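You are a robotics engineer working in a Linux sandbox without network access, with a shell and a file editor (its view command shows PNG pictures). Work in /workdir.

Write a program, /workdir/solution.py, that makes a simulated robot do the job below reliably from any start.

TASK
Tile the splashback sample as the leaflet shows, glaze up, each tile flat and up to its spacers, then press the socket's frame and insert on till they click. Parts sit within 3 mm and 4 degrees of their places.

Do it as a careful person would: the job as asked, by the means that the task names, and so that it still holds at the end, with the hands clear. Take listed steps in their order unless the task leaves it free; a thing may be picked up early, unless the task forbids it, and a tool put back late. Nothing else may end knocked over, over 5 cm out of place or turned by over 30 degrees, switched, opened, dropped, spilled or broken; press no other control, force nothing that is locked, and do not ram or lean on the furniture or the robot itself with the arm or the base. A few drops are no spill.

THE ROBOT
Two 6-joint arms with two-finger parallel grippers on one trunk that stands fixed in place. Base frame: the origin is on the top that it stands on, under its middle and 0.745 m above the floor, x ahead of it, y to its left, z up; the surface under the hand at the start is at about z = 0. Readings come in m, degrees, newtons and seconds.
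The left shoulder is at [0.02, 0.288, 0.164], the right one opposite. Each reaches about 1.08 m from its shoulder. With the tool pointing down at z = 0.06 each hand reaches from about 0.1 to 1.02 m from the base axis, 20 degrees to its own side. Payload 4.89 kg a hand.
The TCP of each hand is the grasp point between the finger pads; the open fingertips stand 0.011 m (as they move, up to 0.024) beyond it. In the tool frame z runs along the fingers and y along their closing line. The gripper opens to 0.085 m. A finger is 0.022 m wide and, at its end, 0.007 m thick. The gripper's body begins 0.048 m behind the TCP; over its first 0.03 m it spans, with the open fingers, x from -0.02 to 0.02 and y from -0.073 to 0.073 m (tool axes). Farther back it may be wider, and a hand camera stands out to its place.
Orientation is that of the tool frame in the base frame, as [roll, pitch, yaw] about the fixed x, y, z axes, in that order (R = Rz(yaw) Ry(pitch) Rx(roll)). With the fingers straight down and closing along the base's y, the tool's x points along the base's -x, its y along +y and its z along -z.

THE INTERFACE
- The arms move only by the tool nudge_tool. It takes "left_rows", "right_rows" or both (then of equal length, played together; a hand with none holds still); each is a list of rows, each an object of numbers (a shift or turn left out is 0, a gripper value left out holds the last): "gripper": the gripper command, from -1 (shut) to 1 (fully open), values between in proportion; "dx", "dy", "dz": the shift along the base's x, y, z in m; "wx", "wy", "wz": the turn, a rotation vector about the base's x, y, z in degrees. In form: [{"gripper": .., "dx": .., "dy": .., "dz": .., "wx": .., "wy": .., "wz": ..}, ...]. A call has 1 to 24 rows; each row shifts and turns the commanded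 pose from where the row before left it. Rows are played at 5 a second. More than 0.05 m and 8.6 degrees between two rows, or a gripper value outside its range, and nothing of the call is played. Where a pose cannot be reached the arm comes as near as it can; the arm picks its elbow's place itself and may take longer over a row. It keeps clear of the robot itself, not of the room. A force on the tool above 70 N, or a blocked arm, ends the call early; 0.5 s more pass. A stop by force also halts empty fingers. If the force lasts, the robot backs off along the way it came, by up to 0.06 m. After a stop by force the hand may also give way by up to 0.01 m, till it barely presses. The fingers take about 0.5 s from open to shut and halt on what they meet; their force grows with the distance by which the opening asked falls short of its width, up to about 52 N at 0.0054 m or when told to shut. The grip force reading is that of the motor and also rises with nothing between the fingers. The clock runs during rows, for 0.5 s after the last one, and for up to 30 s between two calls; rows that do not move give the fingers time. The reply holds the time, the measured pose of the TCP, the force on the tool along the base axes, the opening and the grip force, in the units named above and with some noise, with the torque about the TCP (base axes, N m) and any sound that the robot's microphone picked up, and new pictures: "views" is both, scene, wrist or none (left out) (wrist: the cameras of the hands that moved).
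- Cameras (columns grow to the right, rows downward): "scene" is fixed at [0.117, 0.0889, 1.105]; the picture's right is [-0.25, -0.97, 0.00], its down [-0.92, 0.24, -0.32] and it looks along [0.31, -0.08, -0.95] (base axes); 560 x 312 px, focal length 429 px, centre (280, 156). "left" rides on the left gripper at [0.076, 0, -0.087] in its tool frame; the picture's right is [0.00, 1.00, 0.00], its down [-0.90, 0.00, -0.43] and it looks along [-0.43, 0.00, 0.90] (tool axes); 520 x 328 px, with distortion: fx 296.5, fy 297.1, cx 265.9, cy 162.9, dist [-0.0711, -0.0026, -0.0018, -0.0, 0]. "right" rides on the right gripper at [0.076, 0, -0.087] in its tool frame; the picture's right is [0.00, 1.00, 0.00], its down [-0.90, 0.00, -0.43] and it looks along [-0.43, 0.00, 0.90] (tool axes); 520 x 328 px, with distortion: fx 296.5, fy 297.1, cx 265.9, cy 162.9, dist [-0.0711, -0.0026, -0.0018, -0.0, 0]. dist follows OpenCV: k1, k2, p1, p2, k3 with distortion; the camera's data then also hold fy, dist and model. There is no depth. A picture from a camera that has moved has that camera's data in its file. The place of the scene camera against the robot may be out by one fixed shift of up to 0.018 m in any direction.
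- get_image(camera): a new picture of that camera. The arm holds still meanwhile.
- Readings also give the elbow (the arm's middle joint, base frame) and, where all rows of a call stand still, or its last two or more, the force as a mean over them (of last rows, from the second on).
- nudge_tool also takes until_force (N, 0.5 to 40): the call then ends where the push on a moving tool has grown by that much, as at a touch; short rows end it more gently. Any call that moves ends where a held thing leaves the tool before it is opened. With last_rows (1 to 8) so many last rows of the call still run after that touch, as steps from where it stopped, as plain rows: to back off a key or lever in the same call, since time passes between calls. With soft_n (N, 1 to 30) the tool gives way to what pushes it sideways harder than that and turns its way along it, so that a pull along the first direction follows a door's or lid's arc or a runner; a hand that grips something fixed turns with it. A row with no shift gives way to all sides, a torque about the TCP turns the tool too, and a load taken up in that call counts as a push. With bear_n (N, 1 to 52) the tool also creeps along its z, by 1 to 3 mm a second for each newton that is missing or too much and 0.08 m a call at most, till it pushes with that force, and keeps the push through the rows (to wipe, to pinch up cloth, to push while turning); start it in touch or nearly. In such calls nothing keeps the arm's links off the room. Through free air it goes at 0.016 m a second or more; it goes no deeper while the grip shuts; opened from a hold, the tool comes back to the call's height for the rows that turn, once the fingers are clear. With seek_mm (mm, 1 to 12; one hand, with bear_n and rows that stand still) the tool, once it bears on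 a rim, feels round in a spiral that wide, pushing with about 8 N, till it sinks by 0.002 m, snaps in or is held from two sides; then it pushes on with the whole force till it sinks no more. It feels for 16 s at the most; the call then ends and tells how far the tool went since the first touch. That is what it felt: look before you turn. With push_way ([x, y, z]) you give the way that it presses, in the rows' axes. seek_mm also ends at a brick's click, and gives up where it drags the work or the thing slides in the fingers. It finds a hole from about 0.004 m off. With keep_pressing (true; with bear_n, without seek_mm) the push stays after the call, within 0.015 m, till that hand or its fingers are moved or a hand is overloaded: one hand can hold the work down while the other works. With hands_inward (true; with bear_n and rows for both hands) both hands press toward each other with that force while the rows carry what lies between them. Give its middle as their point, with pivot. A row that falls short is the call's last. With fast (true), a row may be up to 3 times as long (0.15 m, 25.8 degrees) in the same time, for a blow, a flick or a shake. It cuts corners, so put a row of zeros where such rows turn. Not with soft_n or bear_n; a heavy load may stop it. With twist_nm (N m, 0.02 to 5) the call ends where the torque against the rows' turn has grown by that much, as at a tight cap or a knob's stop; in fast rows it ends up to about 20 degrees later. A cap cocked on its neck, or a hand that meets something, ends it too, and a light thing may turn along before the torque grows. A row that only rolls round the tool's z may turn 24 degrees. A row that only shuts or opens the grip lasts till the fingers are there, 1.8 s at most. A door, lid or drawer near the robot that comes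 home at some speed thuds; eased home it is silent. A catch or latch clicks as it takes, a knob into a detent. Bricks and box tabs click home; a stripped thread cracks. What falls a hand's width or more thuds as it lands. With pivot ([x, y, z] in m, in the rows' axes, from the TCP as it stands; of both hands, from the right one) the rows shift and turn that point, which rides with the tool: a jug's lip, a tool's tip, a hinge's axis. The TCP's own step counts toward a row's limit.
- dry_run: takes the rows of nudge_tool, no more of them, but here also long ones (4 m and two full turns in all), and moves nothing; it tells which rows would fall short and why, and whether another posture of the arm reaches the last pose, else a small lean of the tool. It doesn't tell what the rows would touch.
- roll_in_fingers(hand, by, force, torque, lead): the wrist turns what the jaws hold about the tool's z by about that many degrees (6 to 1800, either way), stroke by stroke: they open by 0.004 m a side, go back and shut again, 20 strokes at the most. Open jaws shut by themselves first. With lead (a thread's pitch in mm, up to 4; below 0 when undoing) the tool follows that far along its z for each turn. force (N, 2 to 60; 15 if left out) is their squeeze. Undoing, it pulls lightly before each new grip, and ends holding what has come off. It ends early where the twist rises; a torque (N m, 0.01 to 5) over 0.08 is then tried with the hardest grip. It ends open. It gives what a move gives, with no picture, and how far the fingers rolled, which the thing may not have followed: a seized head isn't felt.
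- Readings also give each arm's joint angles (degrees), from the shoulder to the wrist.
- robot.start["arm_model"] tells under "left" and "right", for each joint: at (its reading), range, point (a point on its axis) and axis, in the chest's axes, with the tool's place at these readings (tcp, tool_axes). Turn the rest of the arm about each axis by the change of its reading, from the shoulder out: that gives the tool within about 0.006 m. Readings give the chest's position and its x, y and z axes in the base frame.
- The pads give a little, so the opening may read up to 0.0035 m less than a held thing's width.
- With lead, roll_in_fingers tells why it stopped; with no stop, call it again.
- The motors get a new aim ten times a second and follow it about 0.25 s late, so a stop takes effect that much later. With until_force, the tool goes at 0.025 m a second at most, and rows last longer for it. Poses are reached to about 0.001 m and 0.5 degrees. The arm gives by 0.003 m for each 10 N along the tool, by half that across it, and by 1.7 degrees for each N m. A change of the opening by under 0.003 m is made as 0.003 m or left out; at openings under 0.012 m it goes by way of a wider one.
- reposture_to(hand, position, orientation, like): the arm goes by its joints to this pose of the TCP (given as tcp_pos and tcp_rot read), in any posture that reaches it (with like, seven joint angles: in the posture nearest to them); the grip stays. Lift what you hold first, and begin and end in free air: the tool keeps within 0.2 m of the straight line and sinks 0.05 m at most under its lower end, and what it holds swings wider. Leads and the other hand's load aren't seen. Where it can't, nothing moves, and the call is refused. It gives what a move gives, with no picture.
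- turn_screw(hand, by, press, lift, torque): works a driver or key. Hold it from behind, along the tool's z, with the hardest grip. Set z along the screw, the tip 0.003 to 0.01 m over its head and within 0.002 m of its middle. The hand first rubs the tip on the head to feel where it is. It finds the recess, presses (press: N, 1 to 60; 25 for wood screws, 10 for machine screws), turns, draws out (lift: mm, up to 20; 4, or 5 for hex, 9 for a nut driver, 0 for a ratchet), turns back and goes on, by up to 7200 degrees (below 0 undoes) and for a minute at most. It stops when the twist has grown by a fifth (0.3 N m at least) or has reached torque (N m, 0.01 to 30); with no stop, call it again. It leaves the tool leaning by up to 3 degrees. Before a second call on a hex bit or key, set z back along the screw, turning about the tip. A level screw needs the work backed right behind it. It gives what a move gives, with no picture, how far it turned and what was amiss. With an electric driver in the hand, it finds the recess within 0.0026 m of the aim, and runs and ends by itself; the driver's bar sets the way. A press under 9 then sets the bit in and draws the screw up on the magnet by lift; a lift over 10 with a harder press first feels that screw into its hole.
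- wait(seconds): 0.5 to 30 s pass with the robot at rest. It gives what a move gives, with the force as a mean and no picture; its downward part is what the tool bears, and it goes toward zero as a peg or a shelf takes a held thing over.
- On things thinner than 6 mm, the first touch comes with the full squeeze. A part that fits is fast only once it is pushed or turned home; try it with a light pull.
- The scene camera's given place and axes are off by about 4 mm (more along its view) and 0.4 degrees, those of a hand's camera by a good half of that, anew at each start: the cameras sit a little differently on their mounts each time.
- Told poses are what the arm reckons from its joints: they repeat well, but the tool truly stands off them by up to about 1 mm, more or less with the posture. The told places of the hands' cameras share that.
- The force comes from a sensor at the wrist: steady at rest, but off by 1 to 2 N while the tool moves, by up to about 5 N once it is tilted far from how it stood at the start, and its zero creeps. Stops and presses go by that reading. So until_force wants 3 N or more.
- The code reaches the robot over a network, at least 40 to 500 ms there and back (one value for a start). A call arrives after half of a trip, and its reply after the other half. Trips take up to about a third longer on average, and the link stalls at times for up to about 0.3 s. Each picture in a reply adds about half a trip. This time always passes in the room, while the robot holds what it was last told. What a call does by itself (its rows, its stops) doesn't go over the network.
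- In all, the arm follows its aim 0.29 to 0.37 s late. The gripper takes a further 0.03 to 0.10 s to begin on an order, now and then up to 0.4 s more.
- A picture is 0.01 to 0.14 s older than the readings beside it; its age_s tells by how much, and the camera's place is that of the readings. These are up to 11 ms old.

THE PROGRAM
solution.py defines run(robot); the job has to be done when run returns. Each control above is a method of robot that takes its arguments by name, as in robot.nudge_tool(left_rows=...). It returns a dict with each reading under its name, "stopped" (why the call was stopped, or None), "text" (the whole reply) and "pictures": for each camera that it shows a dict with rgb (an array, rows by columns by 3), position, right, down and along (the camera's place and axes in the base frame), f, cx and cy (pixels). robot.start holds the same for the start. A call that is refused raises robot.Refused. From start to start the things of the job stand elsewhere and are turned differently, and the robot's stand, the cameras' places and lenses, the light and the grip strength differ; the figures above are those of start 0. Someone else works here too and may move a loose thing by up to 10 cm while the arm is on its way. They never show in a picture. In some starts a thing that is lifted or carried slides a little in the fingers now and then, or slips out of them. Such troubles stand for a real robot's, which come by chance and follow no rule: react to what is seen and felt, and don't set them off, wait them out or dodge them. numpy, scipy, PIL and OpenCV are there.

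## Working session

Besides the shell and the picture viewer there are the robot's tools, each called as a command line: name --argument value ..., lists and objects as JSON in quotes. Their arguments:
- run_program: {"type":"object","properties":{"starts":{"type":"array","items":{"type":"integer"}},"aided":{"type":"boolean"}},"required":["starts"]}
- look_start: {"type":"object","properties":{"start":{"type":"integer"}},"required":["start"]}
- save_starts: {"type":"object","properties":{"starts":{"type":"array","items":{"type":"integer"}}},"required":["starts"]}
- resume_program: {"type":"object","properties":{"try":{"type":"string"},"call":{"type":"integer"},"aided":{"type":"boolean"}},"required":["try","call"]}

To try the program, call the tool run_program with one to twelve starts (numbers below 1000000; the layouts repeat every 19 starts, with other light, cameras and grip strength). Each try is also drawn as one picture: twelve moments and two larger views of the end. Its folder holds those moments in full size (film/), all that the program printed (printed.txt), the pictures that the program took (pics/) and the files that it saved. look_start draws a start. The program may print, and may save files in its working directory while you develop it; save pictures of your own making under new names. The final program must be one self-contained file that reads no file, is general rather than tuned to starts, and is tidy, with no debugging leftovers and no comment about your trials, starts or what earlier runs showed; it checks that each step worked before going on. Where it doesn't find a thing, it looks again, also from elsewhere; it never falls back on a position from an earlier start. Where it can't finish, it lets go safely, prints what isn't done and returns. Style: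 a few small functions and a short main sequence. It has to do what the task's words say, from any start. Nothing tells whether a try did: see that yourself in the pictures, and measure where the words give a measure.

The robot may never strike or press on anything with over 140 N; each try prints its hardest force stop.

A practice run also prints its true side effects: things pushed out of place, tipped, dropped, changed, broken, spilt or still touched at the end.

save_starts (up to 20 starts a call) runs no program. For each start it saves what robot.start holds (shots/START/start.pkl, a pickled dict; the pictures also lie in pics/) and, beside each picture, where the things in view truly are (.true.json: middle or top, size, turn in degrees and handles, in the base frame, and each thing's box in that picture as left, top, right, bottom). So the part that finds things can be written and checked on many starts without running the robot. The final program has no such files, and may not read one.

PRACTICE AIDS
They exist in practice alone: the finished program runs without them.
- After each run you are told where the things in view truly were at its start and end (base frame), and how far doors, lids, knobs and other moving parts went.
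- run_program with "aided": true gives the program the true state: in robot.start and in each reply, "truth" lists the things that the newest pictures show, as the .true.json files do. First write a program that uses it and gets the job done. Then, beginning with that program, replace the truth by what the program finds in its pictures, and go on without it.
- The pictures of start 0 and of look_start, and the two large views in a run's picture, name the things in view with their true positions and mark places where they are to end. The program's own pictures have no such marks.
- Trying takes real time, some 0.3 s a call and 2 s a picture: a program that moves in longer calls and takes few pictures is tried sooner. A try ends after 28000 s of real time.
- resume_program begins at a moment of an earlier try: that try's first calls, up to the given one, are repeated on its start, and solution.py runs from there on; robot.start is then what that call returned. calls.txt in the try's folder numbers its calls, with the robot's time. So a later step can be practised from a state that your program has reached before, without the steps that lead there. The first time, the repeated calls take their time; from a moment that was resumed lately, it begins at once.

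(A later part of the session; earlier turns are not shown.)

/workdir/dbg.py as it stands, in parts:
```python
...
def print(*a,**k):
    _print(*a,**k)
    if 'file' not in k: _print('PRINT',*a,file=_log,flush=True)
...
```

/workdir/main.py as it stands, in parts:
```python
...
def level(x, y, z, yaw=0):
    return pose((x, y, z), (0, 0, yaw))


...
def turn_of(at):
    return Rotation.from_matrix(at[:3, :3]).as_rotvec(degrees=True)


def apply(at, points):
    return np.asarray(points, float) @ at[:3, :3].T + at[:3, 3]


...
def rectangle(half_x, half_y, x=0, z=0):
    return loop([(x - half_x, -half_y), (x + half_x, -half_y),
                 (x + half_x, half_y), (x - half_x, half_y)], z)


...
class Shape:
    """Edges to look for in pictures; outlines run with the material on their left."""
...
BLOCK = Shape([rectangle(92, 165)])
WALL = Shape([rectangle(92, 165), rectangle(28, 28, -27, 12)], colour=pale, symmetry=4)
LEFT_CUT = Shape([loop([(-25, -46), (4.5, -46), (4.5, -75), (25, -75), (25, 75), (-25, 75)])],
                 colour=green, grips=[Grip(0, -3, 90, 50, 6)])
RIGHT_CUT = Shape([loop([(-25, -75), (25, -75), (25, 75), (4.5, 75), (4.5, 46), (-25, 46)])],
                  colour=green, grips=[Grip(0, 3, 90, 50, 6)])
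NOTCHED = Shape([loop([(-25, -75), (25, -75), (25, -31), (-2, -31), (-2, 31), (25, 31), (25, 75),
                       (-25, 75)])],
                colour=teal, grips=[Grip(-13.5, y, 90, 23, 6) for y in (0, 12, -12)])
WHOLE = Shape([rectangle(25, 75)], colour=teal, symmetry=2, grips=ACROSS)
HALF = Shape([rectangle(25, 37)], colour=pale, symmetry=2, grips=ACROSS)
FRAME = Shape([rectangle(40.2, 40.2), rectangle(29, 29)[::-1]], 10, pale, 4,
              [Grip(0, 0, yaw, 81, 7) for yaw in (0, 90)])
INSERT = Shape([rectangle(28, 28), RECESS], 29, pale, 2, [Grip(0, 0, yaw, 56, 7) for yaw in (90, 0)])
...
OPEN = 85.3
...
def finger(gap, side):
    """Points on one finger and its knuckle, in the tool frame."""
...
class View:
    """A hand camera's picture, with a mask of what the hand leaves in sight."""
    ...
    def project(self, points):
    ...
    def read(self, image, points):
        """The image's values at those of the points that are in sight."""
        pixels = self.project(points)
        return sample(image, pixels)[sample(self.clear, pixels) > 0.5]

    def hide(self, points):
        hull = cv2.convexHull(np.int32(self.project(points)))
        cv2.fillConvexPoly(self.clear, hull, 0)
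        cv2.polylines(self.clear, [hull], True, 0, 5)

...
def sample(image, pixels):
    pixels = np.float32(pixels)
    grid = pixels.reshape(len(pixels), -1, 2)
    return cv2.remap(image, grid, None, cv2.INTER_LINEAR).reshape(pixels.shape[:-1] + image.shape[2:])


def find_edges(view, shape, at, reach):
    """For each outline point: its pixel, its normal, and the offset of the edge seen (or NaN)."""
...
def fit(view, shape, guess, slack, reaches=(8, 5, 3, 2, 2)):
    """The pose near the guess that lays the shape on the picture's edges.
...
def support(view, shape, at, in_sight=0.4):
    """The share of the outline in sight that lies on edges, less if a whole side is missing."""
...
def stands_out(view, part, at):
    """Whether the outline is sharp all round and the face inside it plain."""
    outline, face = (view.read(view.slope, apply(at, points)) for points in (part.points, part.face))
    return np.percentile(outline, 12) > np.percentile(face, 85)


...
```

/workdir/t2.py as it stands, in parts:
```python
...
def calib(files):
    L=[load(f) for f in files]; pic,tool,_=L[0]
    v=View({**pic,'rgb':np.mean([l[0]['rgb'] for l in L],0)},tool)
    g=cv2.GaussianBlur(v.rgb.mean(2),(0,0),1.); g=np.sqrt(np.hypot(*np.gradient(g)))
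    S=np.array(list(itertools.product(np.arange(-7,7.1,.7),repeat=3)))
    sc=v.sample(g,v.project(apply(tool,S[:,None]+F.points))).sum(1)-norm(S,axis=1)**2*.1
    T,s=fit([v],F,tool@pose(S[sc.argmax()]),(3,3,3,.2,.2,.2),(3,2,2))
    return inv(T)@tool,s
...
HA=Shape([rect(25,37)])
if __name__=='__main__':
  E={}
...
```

run_program --starts '[0]' --aided true

```text
start 0: the program ran to its end; ended at 301 s after 187 calls; force stops 0; side effects: none; picture: runs/009_start0/film.png
truly, at the start (base frame, m): sample wall block middle [0.428, 0.06, 0.04], turned -90.0 degrees; left corner cut tile middle [0.475, 0.365, 0.02], turned -90.0 degrees; right corner cut tile middle [0.475, -0.245, 0.02], turned -90.0 degrees; whole tile middle [0.39, 0.365, 0.02], turned -90.0 degrees; notched tile middle [0.39, -0.245, 0.02], turned -90.0 degrees; half tile middle [0.305, 0.42, 0.02], turned -90.0 degrees; half tile middle [0.305, 0.31, 0.02], turned -90.0 degrees; half tile middle [0.305, -0.19, 0.02], turned -90.0 degrees; half tile middle [0.305, -0.3, 0.02], turned -90.0 degrees; socket frame middle [0.256, 0.134, 0.014], turned -80.0 degrees; socket insert middle [0.211, -0.074, 0.019], turned -92.0 degrees; splashback leaflet middle [0.649, 0.097, 0.133], turned -89.0 degrees; tiling kit board middle [0.385, 0.06, 0.016], turned -90.0 degrees
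truly, at the end (base frame, m): sample wall block middle [0.428, 0.06, 0.04], turned -90.0 degrees; left corner cut tile middle [0.473, 0.365, 0.02], turned -92.0 degrees; right corner cut tile middle [0.475, -0.245, 0.02], turned -90.0 degrees; whole tile middle [0.39, 0.365, 0.02], turned -90.0 degrees; notched tile middle [0.39, -0.245, 0.02], turned -90.0 degrees; half tile middle [0.305, 0.42, 0.02], turned -90.0 degrees; half tile middle [0.305, -0.19, 0.02], turned -90.0 degrees; half tile middle [0.305, -0.3, 0.02], turned -90.0 degrees; socket frame middle [0.256, 0.134, 0.014], turned -80.0 degrees; socket insert middle [0.211, -0.074, 0.019], turned -92.0 degrees; tiling kit board middle [0.385, 0.06, 0.016], turned -90.0 degrees; splashback leaflet middle [0.649, 0.097, 0.133], turned -89.0 degrees
left corner cut tile: stopped in row 3 (left hand): the held thing left the tool; the commanded pose is now the measured one
right corner cut tile: it is no longer where it was seen
notched tile: it is no longer where it was seen
notched tile: it is no longer where it was seen
notched tile: it is no longer where it was seen
notched tile: it is no longer where it was seen
notched tile: it is no longer where it was seen
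Stopped: gave up on the notched tile
Not done: notched tile, whole tile, back left half tile, front left half tile, back right half tile, front right half tile, socket frame, socket insert
```

```bash
cd /workdir && grep -v "see detect" runs/009_start0/log.txt | cut -c1-210 | sed -n '28,135p'
```

```text
#14 get_image picture<calibrate<prepare
#15 t22.8 go<calibrate<prepare l2  [385.5 269.9 300.1] [179.7   0.2 120. ] F [1.1 0.2 0.2] g 85.3 0.1  
#16 get_image picture<calibrate<prepare
#17 t24.2 go<calibrate<prepare l2  [370.  239.8 299.7] [-179.9   -0.2  120. ] F [0.1 0.2 0.2] g 85.3 0.0  
#18 get_image picture<calibrate<prepare
   see calibrate PADS 0.91 at 367.1 240.7 303.8 / -89.9 -155.7 0.1
#19 t25.8 jaws<survey<prepare l2  [370.  239.9 299.7] [-179.8   -0.1  120. ] F [-0.1  0.3  0.6] g 85.3 0.1  
#20 dry l every row is in reach
#21 t27.9 go<survey<prepare l6  [359.8 339.4 320.7] [-179.9  -15.    90.1] F [ 0.3  0.  -0.1] g 85.3 0.0  
#22 get_image picture<look<_lk<survey<prepare
#23 dry l every row is in reach
#24 t30.0 go<survey<prepare l5  [360.2 181.  319.8] [-179.9  -15.1   90.1] F [-0.2  0.9  0. ] g 85.3 0.0  
#25 get_image picture<look<_lk<survey<prepare
#26 dry l every row is in reach
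#27 t32.4 go<survey<prepare l6  [360.   19.2 319.4] [179.6 -14.8  89.7] F [-0.8  0.5  0.6] g 85.3 0.0  
#28 get_image picture<look<_lk<survey<prepare
#29 dry l every row is in reach
#30 t34.5 go<survey<prepare l5  [ 360.1 -139.7  319.7] [-179.9  -14.9   90.1] F [ 0.4  0.7 -0.1] g 85.3 0.1  
#31 get_image picture<look<_lk<survey<prepare
#32 dry l left hand would fall short: row 1 (row 1: joint 3 at its end (1 is at the shoulder); short by 0.026 m and 0.0 
#33 t46.3 go<inspect<prepare l8  [417.9 119.6 249.9] [-179.9   -8.    89.7] F [-0.1 -0.2  0.8] g 85.3 0.0  
#34 t47.5 jaws<inspect<prepare l2  [417.9 119.5 249.9] [-179.9   -8.1   89.7] F [ 0.1 -0.3  0.9] g 85.3 0.1  
#35 get_image picture<look<_lk<inspect<prepare
   see track_wall BLOCK 1.00 at 427.2 59.6 55.3 / -0.1 -0.0 -0.1
#36 dry l every row is in reach
  PLAN left ('left corner cut tile', 0, 0) 0.4 Grip(x=0, y=-3, yaw=90, width=50, bite=6)
#37 t50.5 go<approach<pick l9  [473.3 361.  105.3] [-179.9   -3.1   91.2] F [-0.2 -0.1  0.8] g 85.3 0.0  
#38 get_image picture<look<_lk<approach<pick
#39 dry l every row is in reach
  PLAN left ('left corner cut tile', 0, 0) 0.5 Grip(x=0, y=-3, yaw=90, width=50, bite=6)
#40 t52.3 go<approach<pick l2  [476.4 362.1 105.2] [-175.9    1.2   90. ] F [ 0.2 -0.7  0.1] g 85.3 0.1  
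#41 get_image picture<look<_lk<approach<pick
#42 t54.1 jaws<pick l2  [476.3 362.1 105.1] [-175.9    1.2   90.1] F [-0.2 -0.6 -0.1] g 59.2 0.0  
#43 t55.2 go<pick l2  [477.5 361.9 105.1] [-175.3    1.5   89.6] F [-0.2 -0.5  0.2] g 59.2 0.1  
#44 t58.2 feel<pick l11 {'until_force': 6} [477.9 363.7  52.6] [-175.3    1.5   89.6] F [0.4 0.  1. ] g 59.2 0.1  
#45 get_image picture<look<_lk<pick
   see pick LEFT_CUT 0.97 at 475.2 364.7 22.1 / -1.5 3.8 -0.2
#46 t59.6 go<settle<pick l2  [477.4 361.9  52.7] [-175.8    1.6   90. ] F [ 0.8 -0.7  0.4] g 59.2 0.1  
#47 t60.8 settle<pick l2  [477.2 361.8  52.6] [-176.3    1.4   90. ] F [-0.2 -0.2 -0.1] g 59.2 0.1  
#48 t62.0 settle<pick l2  [477.5 362.9  52.7] [-176.3    1.4   90. ] F [ 0.2 -0.3  0.4] g 59.2 0.2  
#49 t64.6 feel<pick l9 {'until_force': 5} [476.5 363.2  36.9] [-176.3    1.4   90. ] F [0.1 0.3 0.7] g 59.2 0.0  
#50 t66.6 jaws<pick l2  [476.5 363.2  36.8] [-176.2    1.4   90. ] F [0.1 0.2 1.3] g 50.4 50.8  
#51 t68.0 go<pick l3  [476.4 363.2 105.5] [-176.3    1.4   90. ] F [1.  0.1 0. ] g 41.6 0.1 STOP row 3 (left hand): the held thing left the tool; the commanded pose is now the measured one {'stopped in row 3 (l
PRINT left corner cut tile: stopped in row 3 (left hand): the held thing left the tool; the commanded pose is now the measured one
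#52 t69.2 jaws<let_go l2  [476.4 363.3 105.7] [-176.2    1.4   90. ] F [0.4 0.  0.3] g 46.3 0.0  
#53 t70.6 let_go l3  [476.5 363.1 150.2] [-176.3    1.4   90. ] F [ 0.6  0.1 -0.1] g 46.3 0.0  
#54 t72.0 jaws<survey l2  [476.5 363.1 150. ] [-176.3    1.4   90. ] F [ 0.   0.1 -0.1] g 85.3 0.0  
#55 dry l every row is in reach
#56 t74.5 go<survey l8  [329.8 270.3 319.6] [-179.9   -4.9  119.9] F [0.5 1.  0. ] g 85.3 0.0  
#57 get_image picture<look<_lk<survey
   TRUE left corner cut tile (0.473, 0.365, 0.02) -92.0 0
#58 dry l every row is in reach
#59 t76.8 go<survey l6  [329.9 109.5 320.3] [180.   -5.  119.9] F [0.  0.  0.4] g 85.3 0.1  
#60 get_image picture<look<_lk<survey
#61 dry l every row is in reach
#62 t79.0 go<survey l5  [330.2 -50.4 320.1] [180.   -5.2 120.4] F [-0.4  0.8  0.3] g 85.3 0.0  
#63 get_image picture<look<_lk<survey
#64 dry l every row is in reach
#65 t81.2 go<survey l5  [ 329.4 -209.8  319.8] [179.9  -5.3 119.9] F [ 0.   0.5 -0.1] g 85.3 0.0  
#66 get_image picture<look<_lk<survey
#67 dry l left hand would fall short: row 1 (row 1: joint 3 at its end (1 is at the shoulder); short by 0.035 m and 0.0 
#68 t99.5 go<inspect l10  [418.  119.6 250.3] [-180.    -7.5   90. ] F [-0.3 -0.5  0.8] g 85.3 0.1  
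#69 t100.7 jaws<inspect l2  [417.9 119.4 250.3] [-180.    -7.6   90. ] F [-0.5 -0.5  0.8] g 85.3 0.0  
#70 get_image picture<look<_lk<inspect
   see track_wall BLOCK 1.00 at 427.1 59.5 55.5 / -0.1 -0.0 -0.1
   see in_place LEFT_CUT 0.73 at 427.9 136.1 64.0 / 0.0 -0.0 -0.0
  CHECK left corner cut tile True 0.6 0.4 0.5 / 0.0 -0.0 0.1
#71 dry l every row is in reach
  PLAN left ('right corner cut tile', 0, 0) 0.5 Grip(x=0, y=3, yaw=90, width=50, bite=6)
#72 t104.2 go<approach<pick l11  [ 460.7 -219.1  104.7] [-170.4   -3.9   91.6] F [0.7 0.9 0.1] g 85.3 0.0  
#73 get_image picture<look<_lk<approach<pick
PRINT right corner cut tile: it is no longer where it was seen
#74 t105.8 jaws<let_go l2  [ 460.6 -219.1  105. ] [-170.4   -3.9   91.6] F [0.9 0.8 0.5] g 85.3 0.0  
#75 t107.2 let_go l3  [ 460.7 -219.1  149.7] [-170.5   -3.9   91.6] F [-0.3 -0.2  0.5] g 85.3 0.1  
#76 t108.3 jaws<survey l2  [ 460.7 -219.1  149.6] [-170.4   -3.9   91.6] F [-0.1  0.   0.3] g 85.3 0.0  
#77 dry l every row is in reach
#78 t112.3 go<survey l15  [330.3 269.  320.4] [-179.9   -4.9  120. ] F [ 0.9 -0.1  0.3] g 85.3 0.0  
#79 get_image picture<look<_lk<survey
#80 dry l every row is in reach
#81 t114.5 go<survey l5  [330.5 109.9 320.4] [179.9  -5.1 120. ] F [0.2 0.1 0.2] g 85.3 0.1  
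#82 get_image picture<look<_lk<survey
#83 dry l every row is in reach
#84 t116.6 go<survey l5  [329.9 -49.8 319.3] [179.8  -5.2 120. ] F [ 0.1  0.5 -0.2] g 85.3 0.0  
#85 get_image picture<look<_lk<survey
#86 dry l every row is in reach
#87 t118.9 go<survey l6  [ 329.7 -209.7  320.4] [180.  -5. 120.] F [-0.1  0.5  0.7] g 85.3 0.0  
#88 get_image picture<look<_lk<survey
#89 dry l left hand would fall short: row 1 (row 1: joint 3 at its end (1 is at the shoulder); short by 0.036 m and 0.0 
#90 t137.3 go<inspect l10  [418.2 119.6 249.9] [-179.7   -7.7   90.2] F [ 0.3 -0.6  0.2] g 85.3 0.1  
#91 t138.5 jaws<inspect l2  [418.2 119.4 249.9] [-179.7   -7.7   90.2] F [ 0.3 -0.4  0.2] g 85.3 0.0  
#92 get_image picture<look<_lk<inspect
   see track_wall BLOCK 1.00 at 427.4 59.8 55.5 / -0.1 -0.0 -0.1
   see in_place RIGHT_CUT 0.69 at 428.0 -16.9 64.1 / -1.0 -0.1 -0.2
  CHECK right corner cut tile True 0.8 -0.4 0.6 / -1.0 -0.1 -0.1
#93 dry l every row is in reach
  PLAN left ('notched tile', 0, 0) 0.4 Grip(x=-13.5, y=0, yaw=90, width=23, bite=6)
#94 t141.9 go<approach<pick l11  [ 376.2 -246.3  106.1] [-179.7   -0.2   89.9] F [-0.2  0.   0.3] g 85.3 0.0  
#95 get_image picture<look<_lk<approach<pick
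PRINT notched tile: it is no longer where it was seen
#96 t143.5 jaws<let_go l2  [ 376.1 -246.3  106. ] [-179.8   -0.1   89.9] F [-0.3  0.2  0.2] g 85.3 0.1  
#97 t144.9 let_go l3  [ 376.1 -246.1  150.6] [-179.8   -0.1   89.9] F [-0.2  0.5 -0.3] g 85.3 0.0  
#98 t146.1 jaws<survey l2  [ 376.1 -246.1  150.4] [-179.8   -0.1   89.9] F [ 0.1  0.3 -0.2] g 85.3 0.0  
#99 dry l every row is in reach
#100 t150.0 go<survey l15  [329.5 269.7 319.3] [-179.7   -5.   119.7] F [ 0.  -0.2  0.6] g 85.3 0.2  
#101 get_image picture<look<_lk<survey
#102 dry l every row is in reach
#103 t152.2 go<survey l5  [330.2 110.  320.6] [179.8  -4.9 120.1] F [-0.1  0.1 -0.5] g 85.3 0.1  
#104 get_image picture<look<_lk<survey
```

View /workdir/runs/009_start0/film.png

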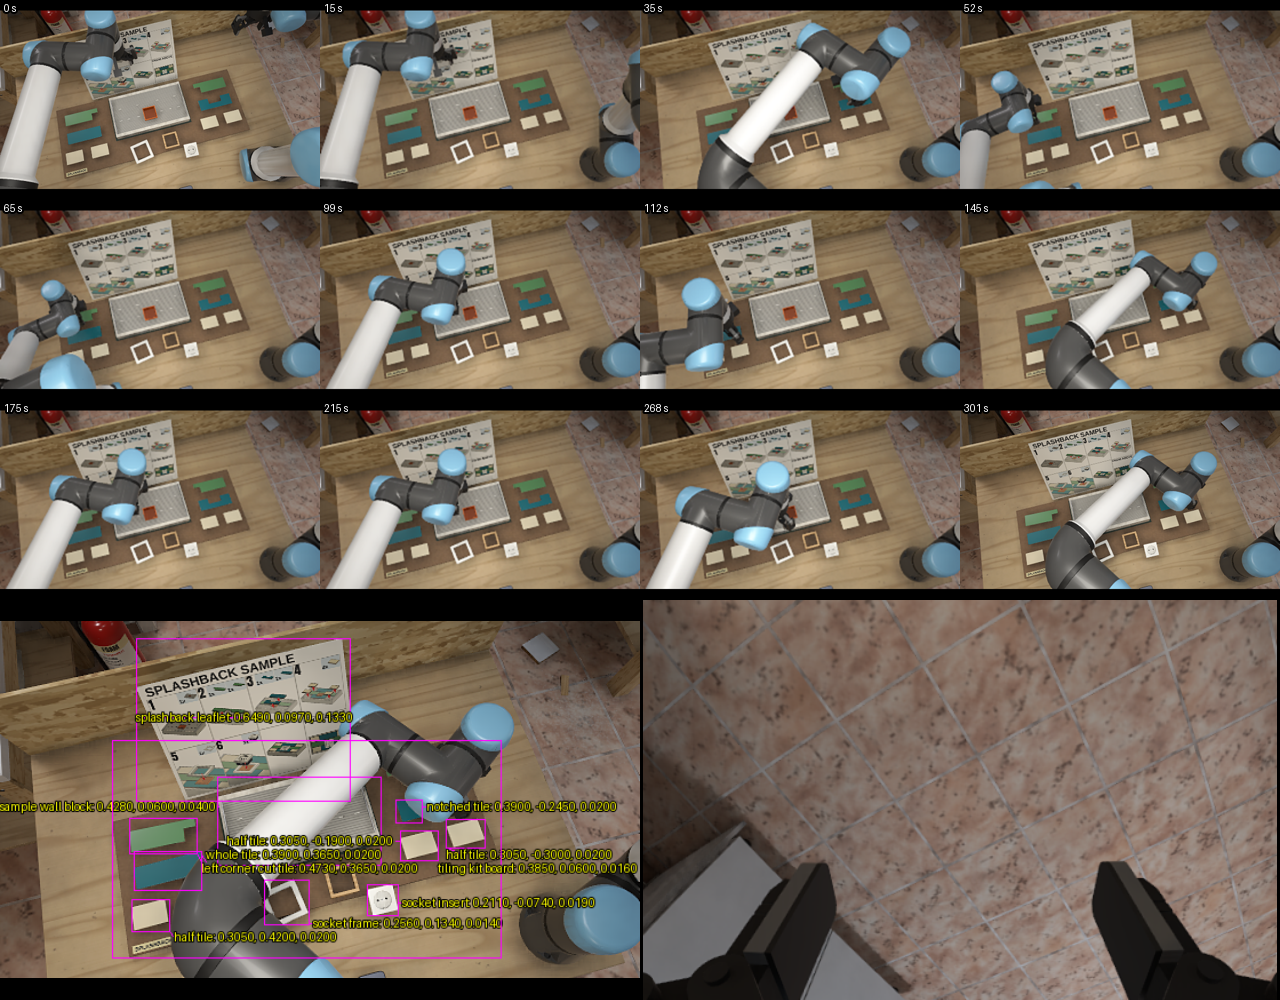

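```bash
cd /workdir && cat > vv.py <<'EOF'
import pickle,glob,sys,cv2,numpy as np
import main as M
from main import *
np.set_printoptions(precision=1,suppress=True,linewidth=170)
NM={'sample wall block':WALL,'left corner cut tile':LEFT_CUT,'right corner cut tile':RIGHT_CUT,'notched tile':NOTCHED,'whole tile':WHOLE,'half tile':HALF,'socket frame':FRAME,'socket insert':INSERT}
def f(T): return ' '.join(f'{v:.1f}' for v in T[:3,3])+' / '+' '.join(f'{v:.1f}' for v in turn_of(T))
def load(run,n=None):
    fn=run if n is None else glob.glob(f'runs/{run}*/v{n:04d}.pkl')[0]
    d=pickle.load(open(fn,'rb')); pic={**d['pic'],'rgb':cv2.imdecode(d['pic']['rgb'],1)}
    v=View(pic,d['at']@d['mount']@inv(d['at']))
    for s in (1,-1): v.hide(apply(d['at'],finger(d['gap'],s)))
    v.d=d; v.raw=pic['rgb']; v.fn=fn[5:-4]; return v
def truths(v,name):
    P=NM[name]; return [level(*(np.array(t['centre'])*1000+(0,0,P.height/2 if P is not WALL else 16)),t['yaw']+90) for t in v.d['truth'] if t['name']==name]
def draw(v,items=(),S=1.5,mask=False):
    im=v.raw*(0.6+0.4*v.clear[...,None]) if mask else v.raw
    im=cv2.resize(np.uint8(im),None,fx=S,fy=S,interpolation=cv2.INTER_CUBIC)[:,:,::-1].copy()
    for sh,T in items:
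        for u in (v.project(apply(T,sh.points))+.5)*S-.5: cv2.circle(im,(int(round(u[0])),int(round(u[1]))),0,(0,0,255),1)
    cv2.putText(im,v.fn,(3,14),0,0.45,(0,255,255),1)
    return im
def mont(ims,cols=2,out='v/a.png'):
    ims=list(ims)
    while len(ims)%cols: ims.append(ims[0]*0)
    cv2.imwrite(out,np.vstack([np.hstack(ims[i:i+cols]) for i in range(0,len(ims),cols)]))
if __name__=='__main__':
    cols,S=int(sys.argv[1]),float(sys.argv[2]); L=[]
    for a in sys.argv[3:]:
        r,ns=a.split(':'); L+=[draw(load(r,int(n)),S=S) for n in ns.split(',')]
    mont(L,cols)
EOF
python3 vv.py 2 1.5 009:41,45,73,95
```

```text
(no output)
```

View /workdir/v/a.png

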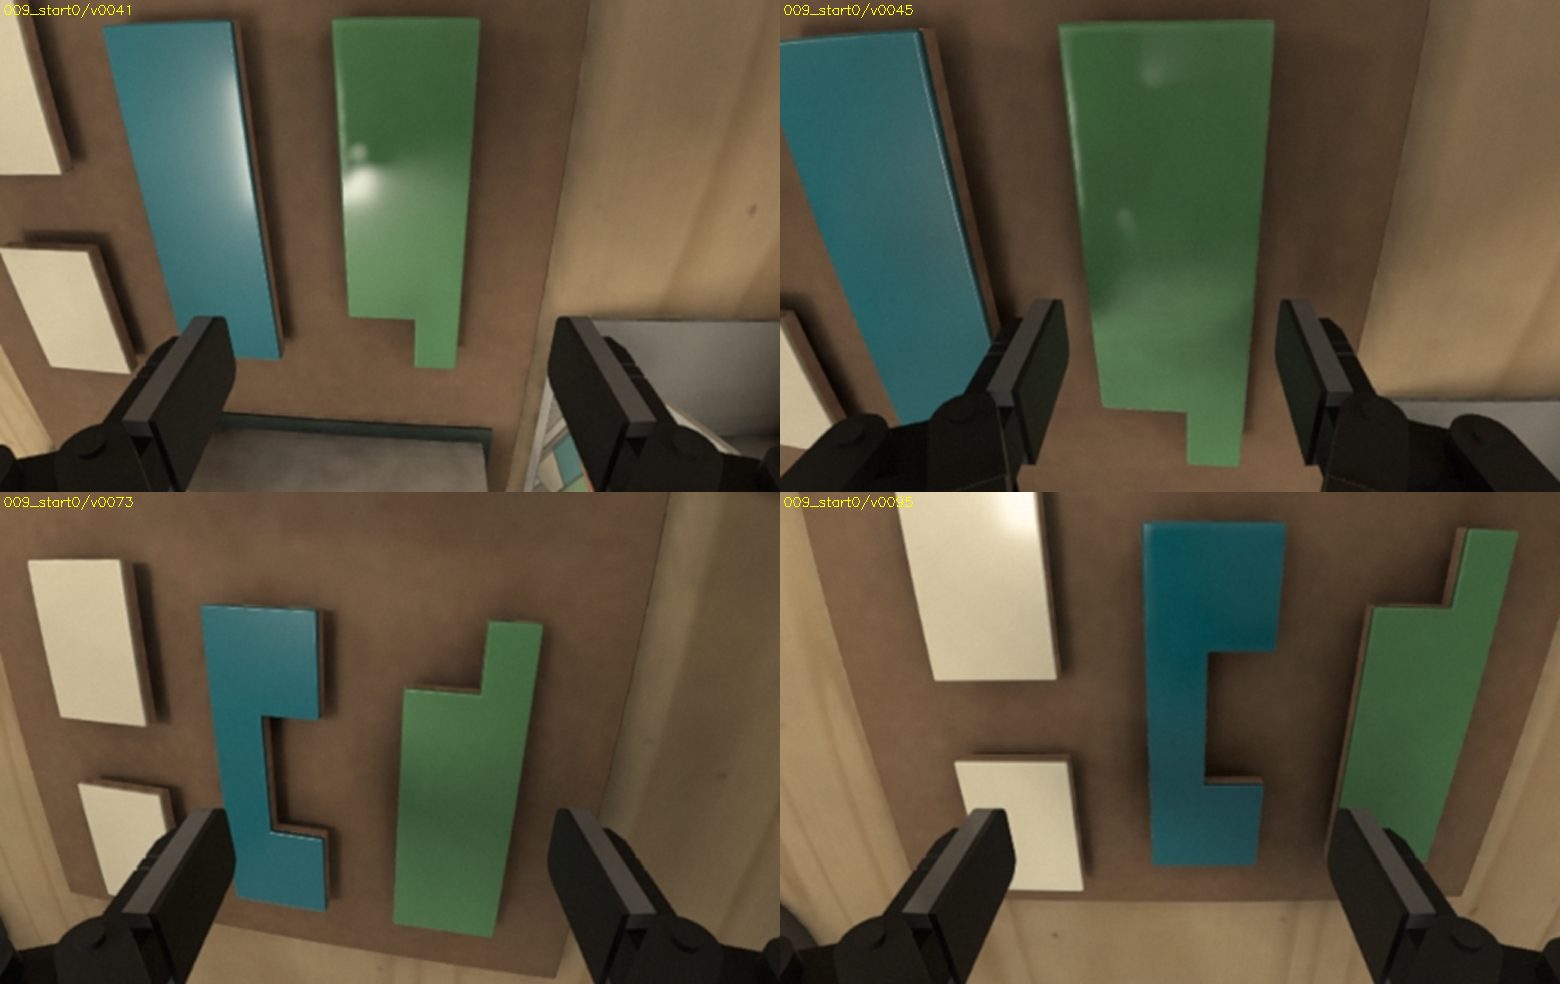

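```bash
cd /workdir && cat > t5.py <<'EOF'
from vv import *
def res(v,P,at,reach=6):
    px,nn,off=find_edges(v,P,at,reach); sc=((v.project(apply(at,P.points-P.inward))-px)*nn).sum(1)
    return np.array([np.nanmedian((off/sc)[P.side==k]) for k in np.unique(P.side)])
if __name__=='__main__':
  import warnings; warnings.simplefilter('ignore')
  for fn in sorted(glob.glob('runs/009*/v*.pkl')):
    v=load(fn)
    if v.d['at'][2,3]>120: continue
    for name,P in NM.items():
        if P is WALL: continue
        for T in truths(v,name):
            if len(v.read(v.slope,apply(T,P.points)))<0.9*len(P.points): continue
            at=fit(v,P,T,(3,3,3,.05,.05,2),(8,6,4,3)); print(v.fn[-4:],name[:8],f(inv(T)@at),res(v,P,at),round(support(v,P,at),2),stands_out(v,P,at))
EOF
python3 t5.py
```

```text
0038 left cor -0.3 -0.4 -1.7 / -0.0 0.0 -0.1 [ 0.9 -0.6  0.3 -0.2  0.1 -0.1] 0.97 True
0041 left cor -0.2 -0.5 -1.8 / -0.0 -0.0 -0.1 [ 1.4 -0.8  0.7 -0.1  0.1 -0.2] 0.82 True
0045 left cor -0.1 -0.4 -1.3 / -0.0 -0.0 -0.1 [ 1.5 -0.6  0.8 -0.   0.  -0.1] 0.8 True
0073 right co -0.2 -0.4 -1.3 / -0.0 0.0 -0.2 [ 0.2 -0.1 -0.1 -0.6  0.7 -0.1] 0.97 True
0073 half til -1.4 -0.1 -2.2 / 0.0 0.0 -0.2 [-0.1  0.  -0.   0.1] 1.0 True
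0095 notched  0.4 -0.5 -1.4 / -0.0 0.0 -0.1 [ 0.1  0.   0.9  0.9  1.2 -0.2  0.  -0. ] 0.64 True
0117 notched  0.2 -0.4 -1.8 / -0.0 0.0 -0.1 [ 0.1 -0.   1.1  0.9  1.3 -0.1  0.1 -0. ] 0.52 True
0139 notched  0.2 -0.4 -1.7 / -0.0 0.0 -0.2 [ 0.1  0.   1.   0.9  1.  -0.2  0.1 -0. ] 0.63 True
0161 notched  0.1 -0.6 -1.8 / -0.0 0.0 -0.1 [ 0.1  0.   0.8  0.9  1.3 -0.1  0.   0. ] 0.66 True
0183 notched  -0.0 -0.5 -1.4 / -0.0 0.0 -0.1 [ 0.1 -0.   0.9  0.8  1.3 -0.2 -0.  -0. ] 0.65 True
```

```bash
cd /workdir && cat > t6.py <<'EOF'
from vv import *
from t5 import res
v=load('009',35)
W=fit(v,BLOCK,level(428,60,56),(3,3,3,.05,.05,2)); print(f(W),res(v,BLOCK,W))
B=Shape([rectangle(28,28),rectangle(25,25)[::-1]])
b=fit(v,B,W@level(-27,0,12),(3,3,.1,.05,.05,.1),(3,2,2)); print(f(inv(W)@b),res(v,B,b,2))
g=np.stack(np.broadcast_arrays(np.arange(100,-100,-.25)[:,None],np.arange(175,-175,-.25),0),-1)
im=sample(np.float32(v.raw),v.project(apply(W,g))).clip(0,255).astype(np.uint8)[:,:,::-1].copy()
for x in (-79,-29,-25,25,29,79): cv2.line(im,(0,(100-x)*4),(60,(100-x)*4),(0,0,255),1)
for y in (-152,-78,0,78,152): cv2.line(im,((175-y)*4,0),((175-y)*4,60),(0,0,255),1)
cv2.imwrite('v/a.png',im)
EOF
python3 t6.py
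```

```text
427.2 59.6 55.4 / -0.1 0.0 -0.1 [ 0.6 -0.1  0.1 -0.1]
-27.7 0.2 12.0 / 0.0 0.0 -0.0 [ 0.1  0.2 -0.   0.5  0.2  0.2  nan  0.5]/workdir/t5.py:4: RuntimeWarning: All-NaN slice encountered
  return np.array([np.nanmedian((off/sc)[P.side==k]) for k in np.unique(P.side)])
```

View /workdir/v/a.png

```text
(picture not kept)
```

```bash
cd /workdir && cat > t6.py <<'EOF'
from vv import *
from t5 import res
import vis1,t2,warnings; warnings.simplefilter('ignore')
np.set_printoptions(precision=1)
B=Shape([rectangle(28,28),rectangle(24.5,24.5)[::-1]])
def go(v,G):
    W=fit(v,BLOCK,G,(3,3,3,.05,.05,2)); 
    b=fit(v,B,W@level(-25,0,12),(3,3,.1,.05,.05,.1),(2,2,2)); print(f(inv(G)@W)[:16],res(v,BLOCK,W,3),(inv(W)@b)[:2,3],res(v,B,b,2))
go(load('009',35),level(428,60,56))
for d in sorted(glob.glob('runs/007*')):
    for h in 'LR':
        fix=t2.calib([f'{d}/{n}.pkl' for n in (f'wall{h}',f'ov{h}',f'ov{h}M')])[0]
        pic,tool,r=vis1.load(f'{d}/wall{h}.pkl'); v=View(pic,tool@fix@inv(tool))
        for s in (1,-1): v.hide(apply(tool,finger(OPEN,s)))
        t=r['all'][0]; go(v,level(t['centre'][0]*1000,t['centre'][1]*1000,56,t['yaw']+90))
EOF
python3 t6.py
```

```text
-0.8 -0.4 -0.6 / [ 0.6 -0.1  0.1 -0.1] [-24.4   0.3] [ 0.1  0.3 -0.1  0.1 -0.2 -0.2 -0.2 -0.1]
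-0.6 -0.1 -0.2 / [-0.  0. nan -0.] [-24.3  -0.3] [ 0.   0.1  0.   0.1 -0.5 -0.3 -0.4 -0.2]
-0.7 4.6 -1.5 /  [ nan -0.   0.1 -0. ] [-24.3  -0.7] [ 0.2  0.1  nan  0.1 -0.4 -0.5 -0.4  nan]
-0.4 -3.9 -0.8 / [ 0.1 -0.   nan -0. ] [-24.3   0.1] [ 1.5  0.   0.   0.1 -0.2  nan -0.4 -0. ]
-0.3 4.8 -0.1 /  [nan  0.  0.  0.] [-24.2  -0.8] [ 0.   0.2  nan  0.  -0.3 -0.1 -0.2  nan]
-0.1 -1.3 -0.4 / [ 0.  0. nan  0.] [-24.3   0. ] [ 0.1  0.   0.   0.1 -0.6 -0.5 -0.5 -0.3]
-0.1 3.4 -0.5 /  [nan -0. -0. -0.] [-24.2  -0.4] [ 0.1  0.1  nan  0.1 -0.4 -0.3 -0.4  nan]
-0.5 0.0 -1.0 /  [-0. -0. nan  0.] [-24.4  -0.4] [ 0.   0.2  0.   0.  -0.5 -0.8 -0.7 -0.4]
-0.5 3.5 -0.6 /  [nan -0.  0. -0.] [-24.3  -0.1] [ 0.1  0.   1.9  0.1 -0.6 -0.2 -0.6  nan]
-1.1 -1.0 -0.6 / [0.1 0.  nan 0. ] [-24.4  -0.2] [ 0.1  0.   0.   0.  -0.3 -0.4 -0.7 -0.4]
-0.0 3.8 -0.1 /  [nan  0. -0. -0.] [-24.4  -0.3] [ 0.2  0.   2.  -0.  -0.4 -0.5 -0.4  nan]
-1.0 -4.2 -0.9 / [ 0. -0. nan -0.] [-24.3   0.5] [ 0.7  0.1  0.1  0.  -0.3  nan -0.4 -0.3]
-0.5 3.1 -0.7 /  [nan -0.  0. -0.] [-24.3   0.2] [ 0.1  0.   2.   0.1 -0.4 -0.3 -0.4  nan]
-0.9 -1.5 -0.6 / [-0.1  0.   nan  0. ] [-24.4   0.1] [ 0.   0.   0.1  0.  -0.4 -0.9 -1.  -0.4]
-0.5 3.8 -0.7 /  [nan -0.  0. -0.] [-24.3  -0.3] [ 0.1  0.   nan  0.1 -0.5 -0.4 -0.5  nan]
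-0.9 -1.2 -0.5 / [0.3 0.  nan 0. ] [-24.3  -0.5] [ 0.   0.1  0.   0.1 -0.4 -0.8 -0.7 -0.3]
-0.9 3.6 -0.2 /  [nan -0.  0. -0.] [-24.1  -0.2] [ 0.2  0.2  2.   0.1 -0.4 -0.4 -0.4  nan]
```

```bash
cd /workdir && python3 - <<'EOF'
import pickle,glob,json,numpy as np
np.set_printoptions(precision=3,suppress=True,linewidth=170)
s=pickle.load(open(sorted(glob.glob('shots/*/start.pkl'))[0],'rb'))
print(s['arm_model']['left'])
print(s['left_tcp_pos'],s['left_joint angles'])
for k in range(19):
    f=glob.glob(f'shots/{k}/pics/*scene*.true.json')
    if not f: continue
    T=json.load(open(f[0])); T=T if isinstance(T,list) else T.get('things',T)
    d={t['name']:t for t in T}
    print(k,*[(n.split()[1],d[n]['centre'][:2],d[n]['yaw']) for n in ('sample wall block','splashback leaflet','socket frame','socket insert') if n in d])
EOF
```

```text
{'at': [16.81, 7.91, 0.0, 89.62, 97.52, 89.99, 16.85], 'range': [[-170.0, 170.0], [-95.0, 112.0], [0.0, 0.0], [2.0, 164.0], [-66.0, 273.0], [-170.0, 170.0], [-175.0, 175.0]], 'point': [[0.06, 0.42, 0.0], [0.0201, 0.2879, 0.0], [0.0201, 0.2879, 0.0], [0.1139, 0.3964, 0.421], [0.486, 0.284, 0.3696], [0.4492, 0.1624, 0.3696], [0.5449, 0.1335, 0.2696]], 'axis': [[0.0, 0.0, -1.0], [0.2892, 0.9573, 0.0], [0.0, 0.0, 0.0], [0.2892, 0.9573, 0.0], [-0.2892, -0.9573, 0.0], [0.9573, -0.2892, -0.0001], [0.0002, 0.0001, 1.0]], 'slides': [False, False, False, False, False, False, False], 'tcp': [0.5449, 0.1335, 0.1276], 'tool_axes': [[-1.0, -0.0007, 0.0002], [-0.0007, 1.0, -0.0001], [-0.0002, -0.0001, -1.0]]}
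[0.5448, 0.1336, 0.2916] [16.8, 7.9, 0.0, 89.6, 97.5, 90.0, 16.9]
0 ('wall', [0.428, 0.06], -90.0) ('leaflet', [0.649, 0.097], -89.0) ('frame', [0.256, 0.134], -80.0) ('insert', [0.211, -0.074], -92.0)
1 ('wall', [0.428, 0.06], -90.0) ('leaflet', [0.647, 0.043], -90.0) ('frame', [0.197, -0.138], 51.0) ('insert', [0.208, 0.112], 175.0)
2 ('wall', [0.395, -0.034], -87.0) ('leaflet', [0.643, -0.04], -90.0) ('frame', [0.144, 0.223], 63.0) ('insert', [0.223, 0.124], -178.0)
3 ('wall', [0.406, 0.025], -90.0) ('leaflet', [0.646, 0.108], -87.0) ('frame', [0.238, 0.06], 167.0) ('insert', [0.222, -0.139], -109.0)
4 ('wall', [0.428, 0.06], -90.0) ('leaflet', [0.643, 0.06], -90.0) ('frame', [0.168, 0.293], -64.0) ('insert', [0.25, -0.084], -140.0)
5 ('wall', [0.378, 0.06], -90.0) ('leaflet', [0.604, -0.003], -93.0) ('frame', [0.156, 0.069], 42.0) ('insert', [0.142, -0.134], 53.0)
6 ('wall', [0.403, -0.048], -91.0) ('leaflet', [0.64, -0.038], -90.0) ('frame', [0.19, 0.279], 158.0) ('insert', [0.18, -0.263], -61.0)
7 ('wall', [0.428, 0.06], -90.0) ('leaflet', [0.648, 0.066], -89.0) ('frame', [0.219, 0.134], 12.0) ('insert', [0.182, -0.048], -46.0)
8 ('wall', [0.378, 0.01], -90.0) ('leaflet', [0.6, -0.02], -90.0) ('frame', [0.1, 0.176], 79.0) ('insert', [0.154, -0.077], 97.0)
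9 ('wall', [0.428, 0.06], -90.0) ('leaflet', [0.659, 0.036], -89.0) ('frame', [0.208, 0.068], 119.0) ('insert', [0.27, -0.098], 78.0)
10 ('wall', [0.412, 0.043], -91.0) ('leaflet', [0.653, 0.017], -90.0) ('frame', [0.228, 0.129], -118.0) ('insert', [0.183, -0.156], 18.0)
11 ('wall', [0.378, 0.01], -90.0) ('leaflet', [0.607, 0.037], -91.0) ('frame', [0.156, 0.143], -131.0) ('insert', [0.175, -0.104], -115.0)
12 ('wall', [0.378, 0.06], -90.0) ('leaflet', [0.608, 0.031], -91.0) ('frame', [0.228, 0.21], 87.0) ('insert', [0.162, -0.09], 110.0)
13 ('wall', [0.428, 0.11], -90.0) ('leaflet', [0.647, 0.142], -90.0) ('frame', [0.222, 0.163], 87.0) ('insert', [0.181, -0.055], 54.0)
14 ('wall', [0.413, 0.049], -92.0) ('leaflet', [0.649, 0.058], -91.0) ('frame', [0.175, 0.247], 126.0) ('insert', [0.248, -0.072], -169.0)
15 ('wall', [0.406, 0.042], -91.0) ('leaflet', [0.648, 0.072], -89.0) ('frame', [0.227, 0.182], -58.0) ('insert', [0.184, -0.028], -174.0)
16 ('wall', [0.424, 0.107], -90.0) ('leaflet', [0.643, 0.11], -90.0) ('frame', [0.23, 0.227], 0.0) ('insert', [0.204, -0.03], -165.0)
17 ('wall', [0.428, 0.11], -90.0) ('leaflet', [0.653, 0.085], -90.0) ('frame', [0.117, 0.005], -100.0) ('insert', [0.25, 0.182], -29.0)
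18 ('wall', [0.419, 0.054], -91.0) ('leaflet', [0.65, 0.049], -91.0) ('frame', [0.221, 0.172], 60.0) ('insert', [0.194, -0.038], 179.0)
```

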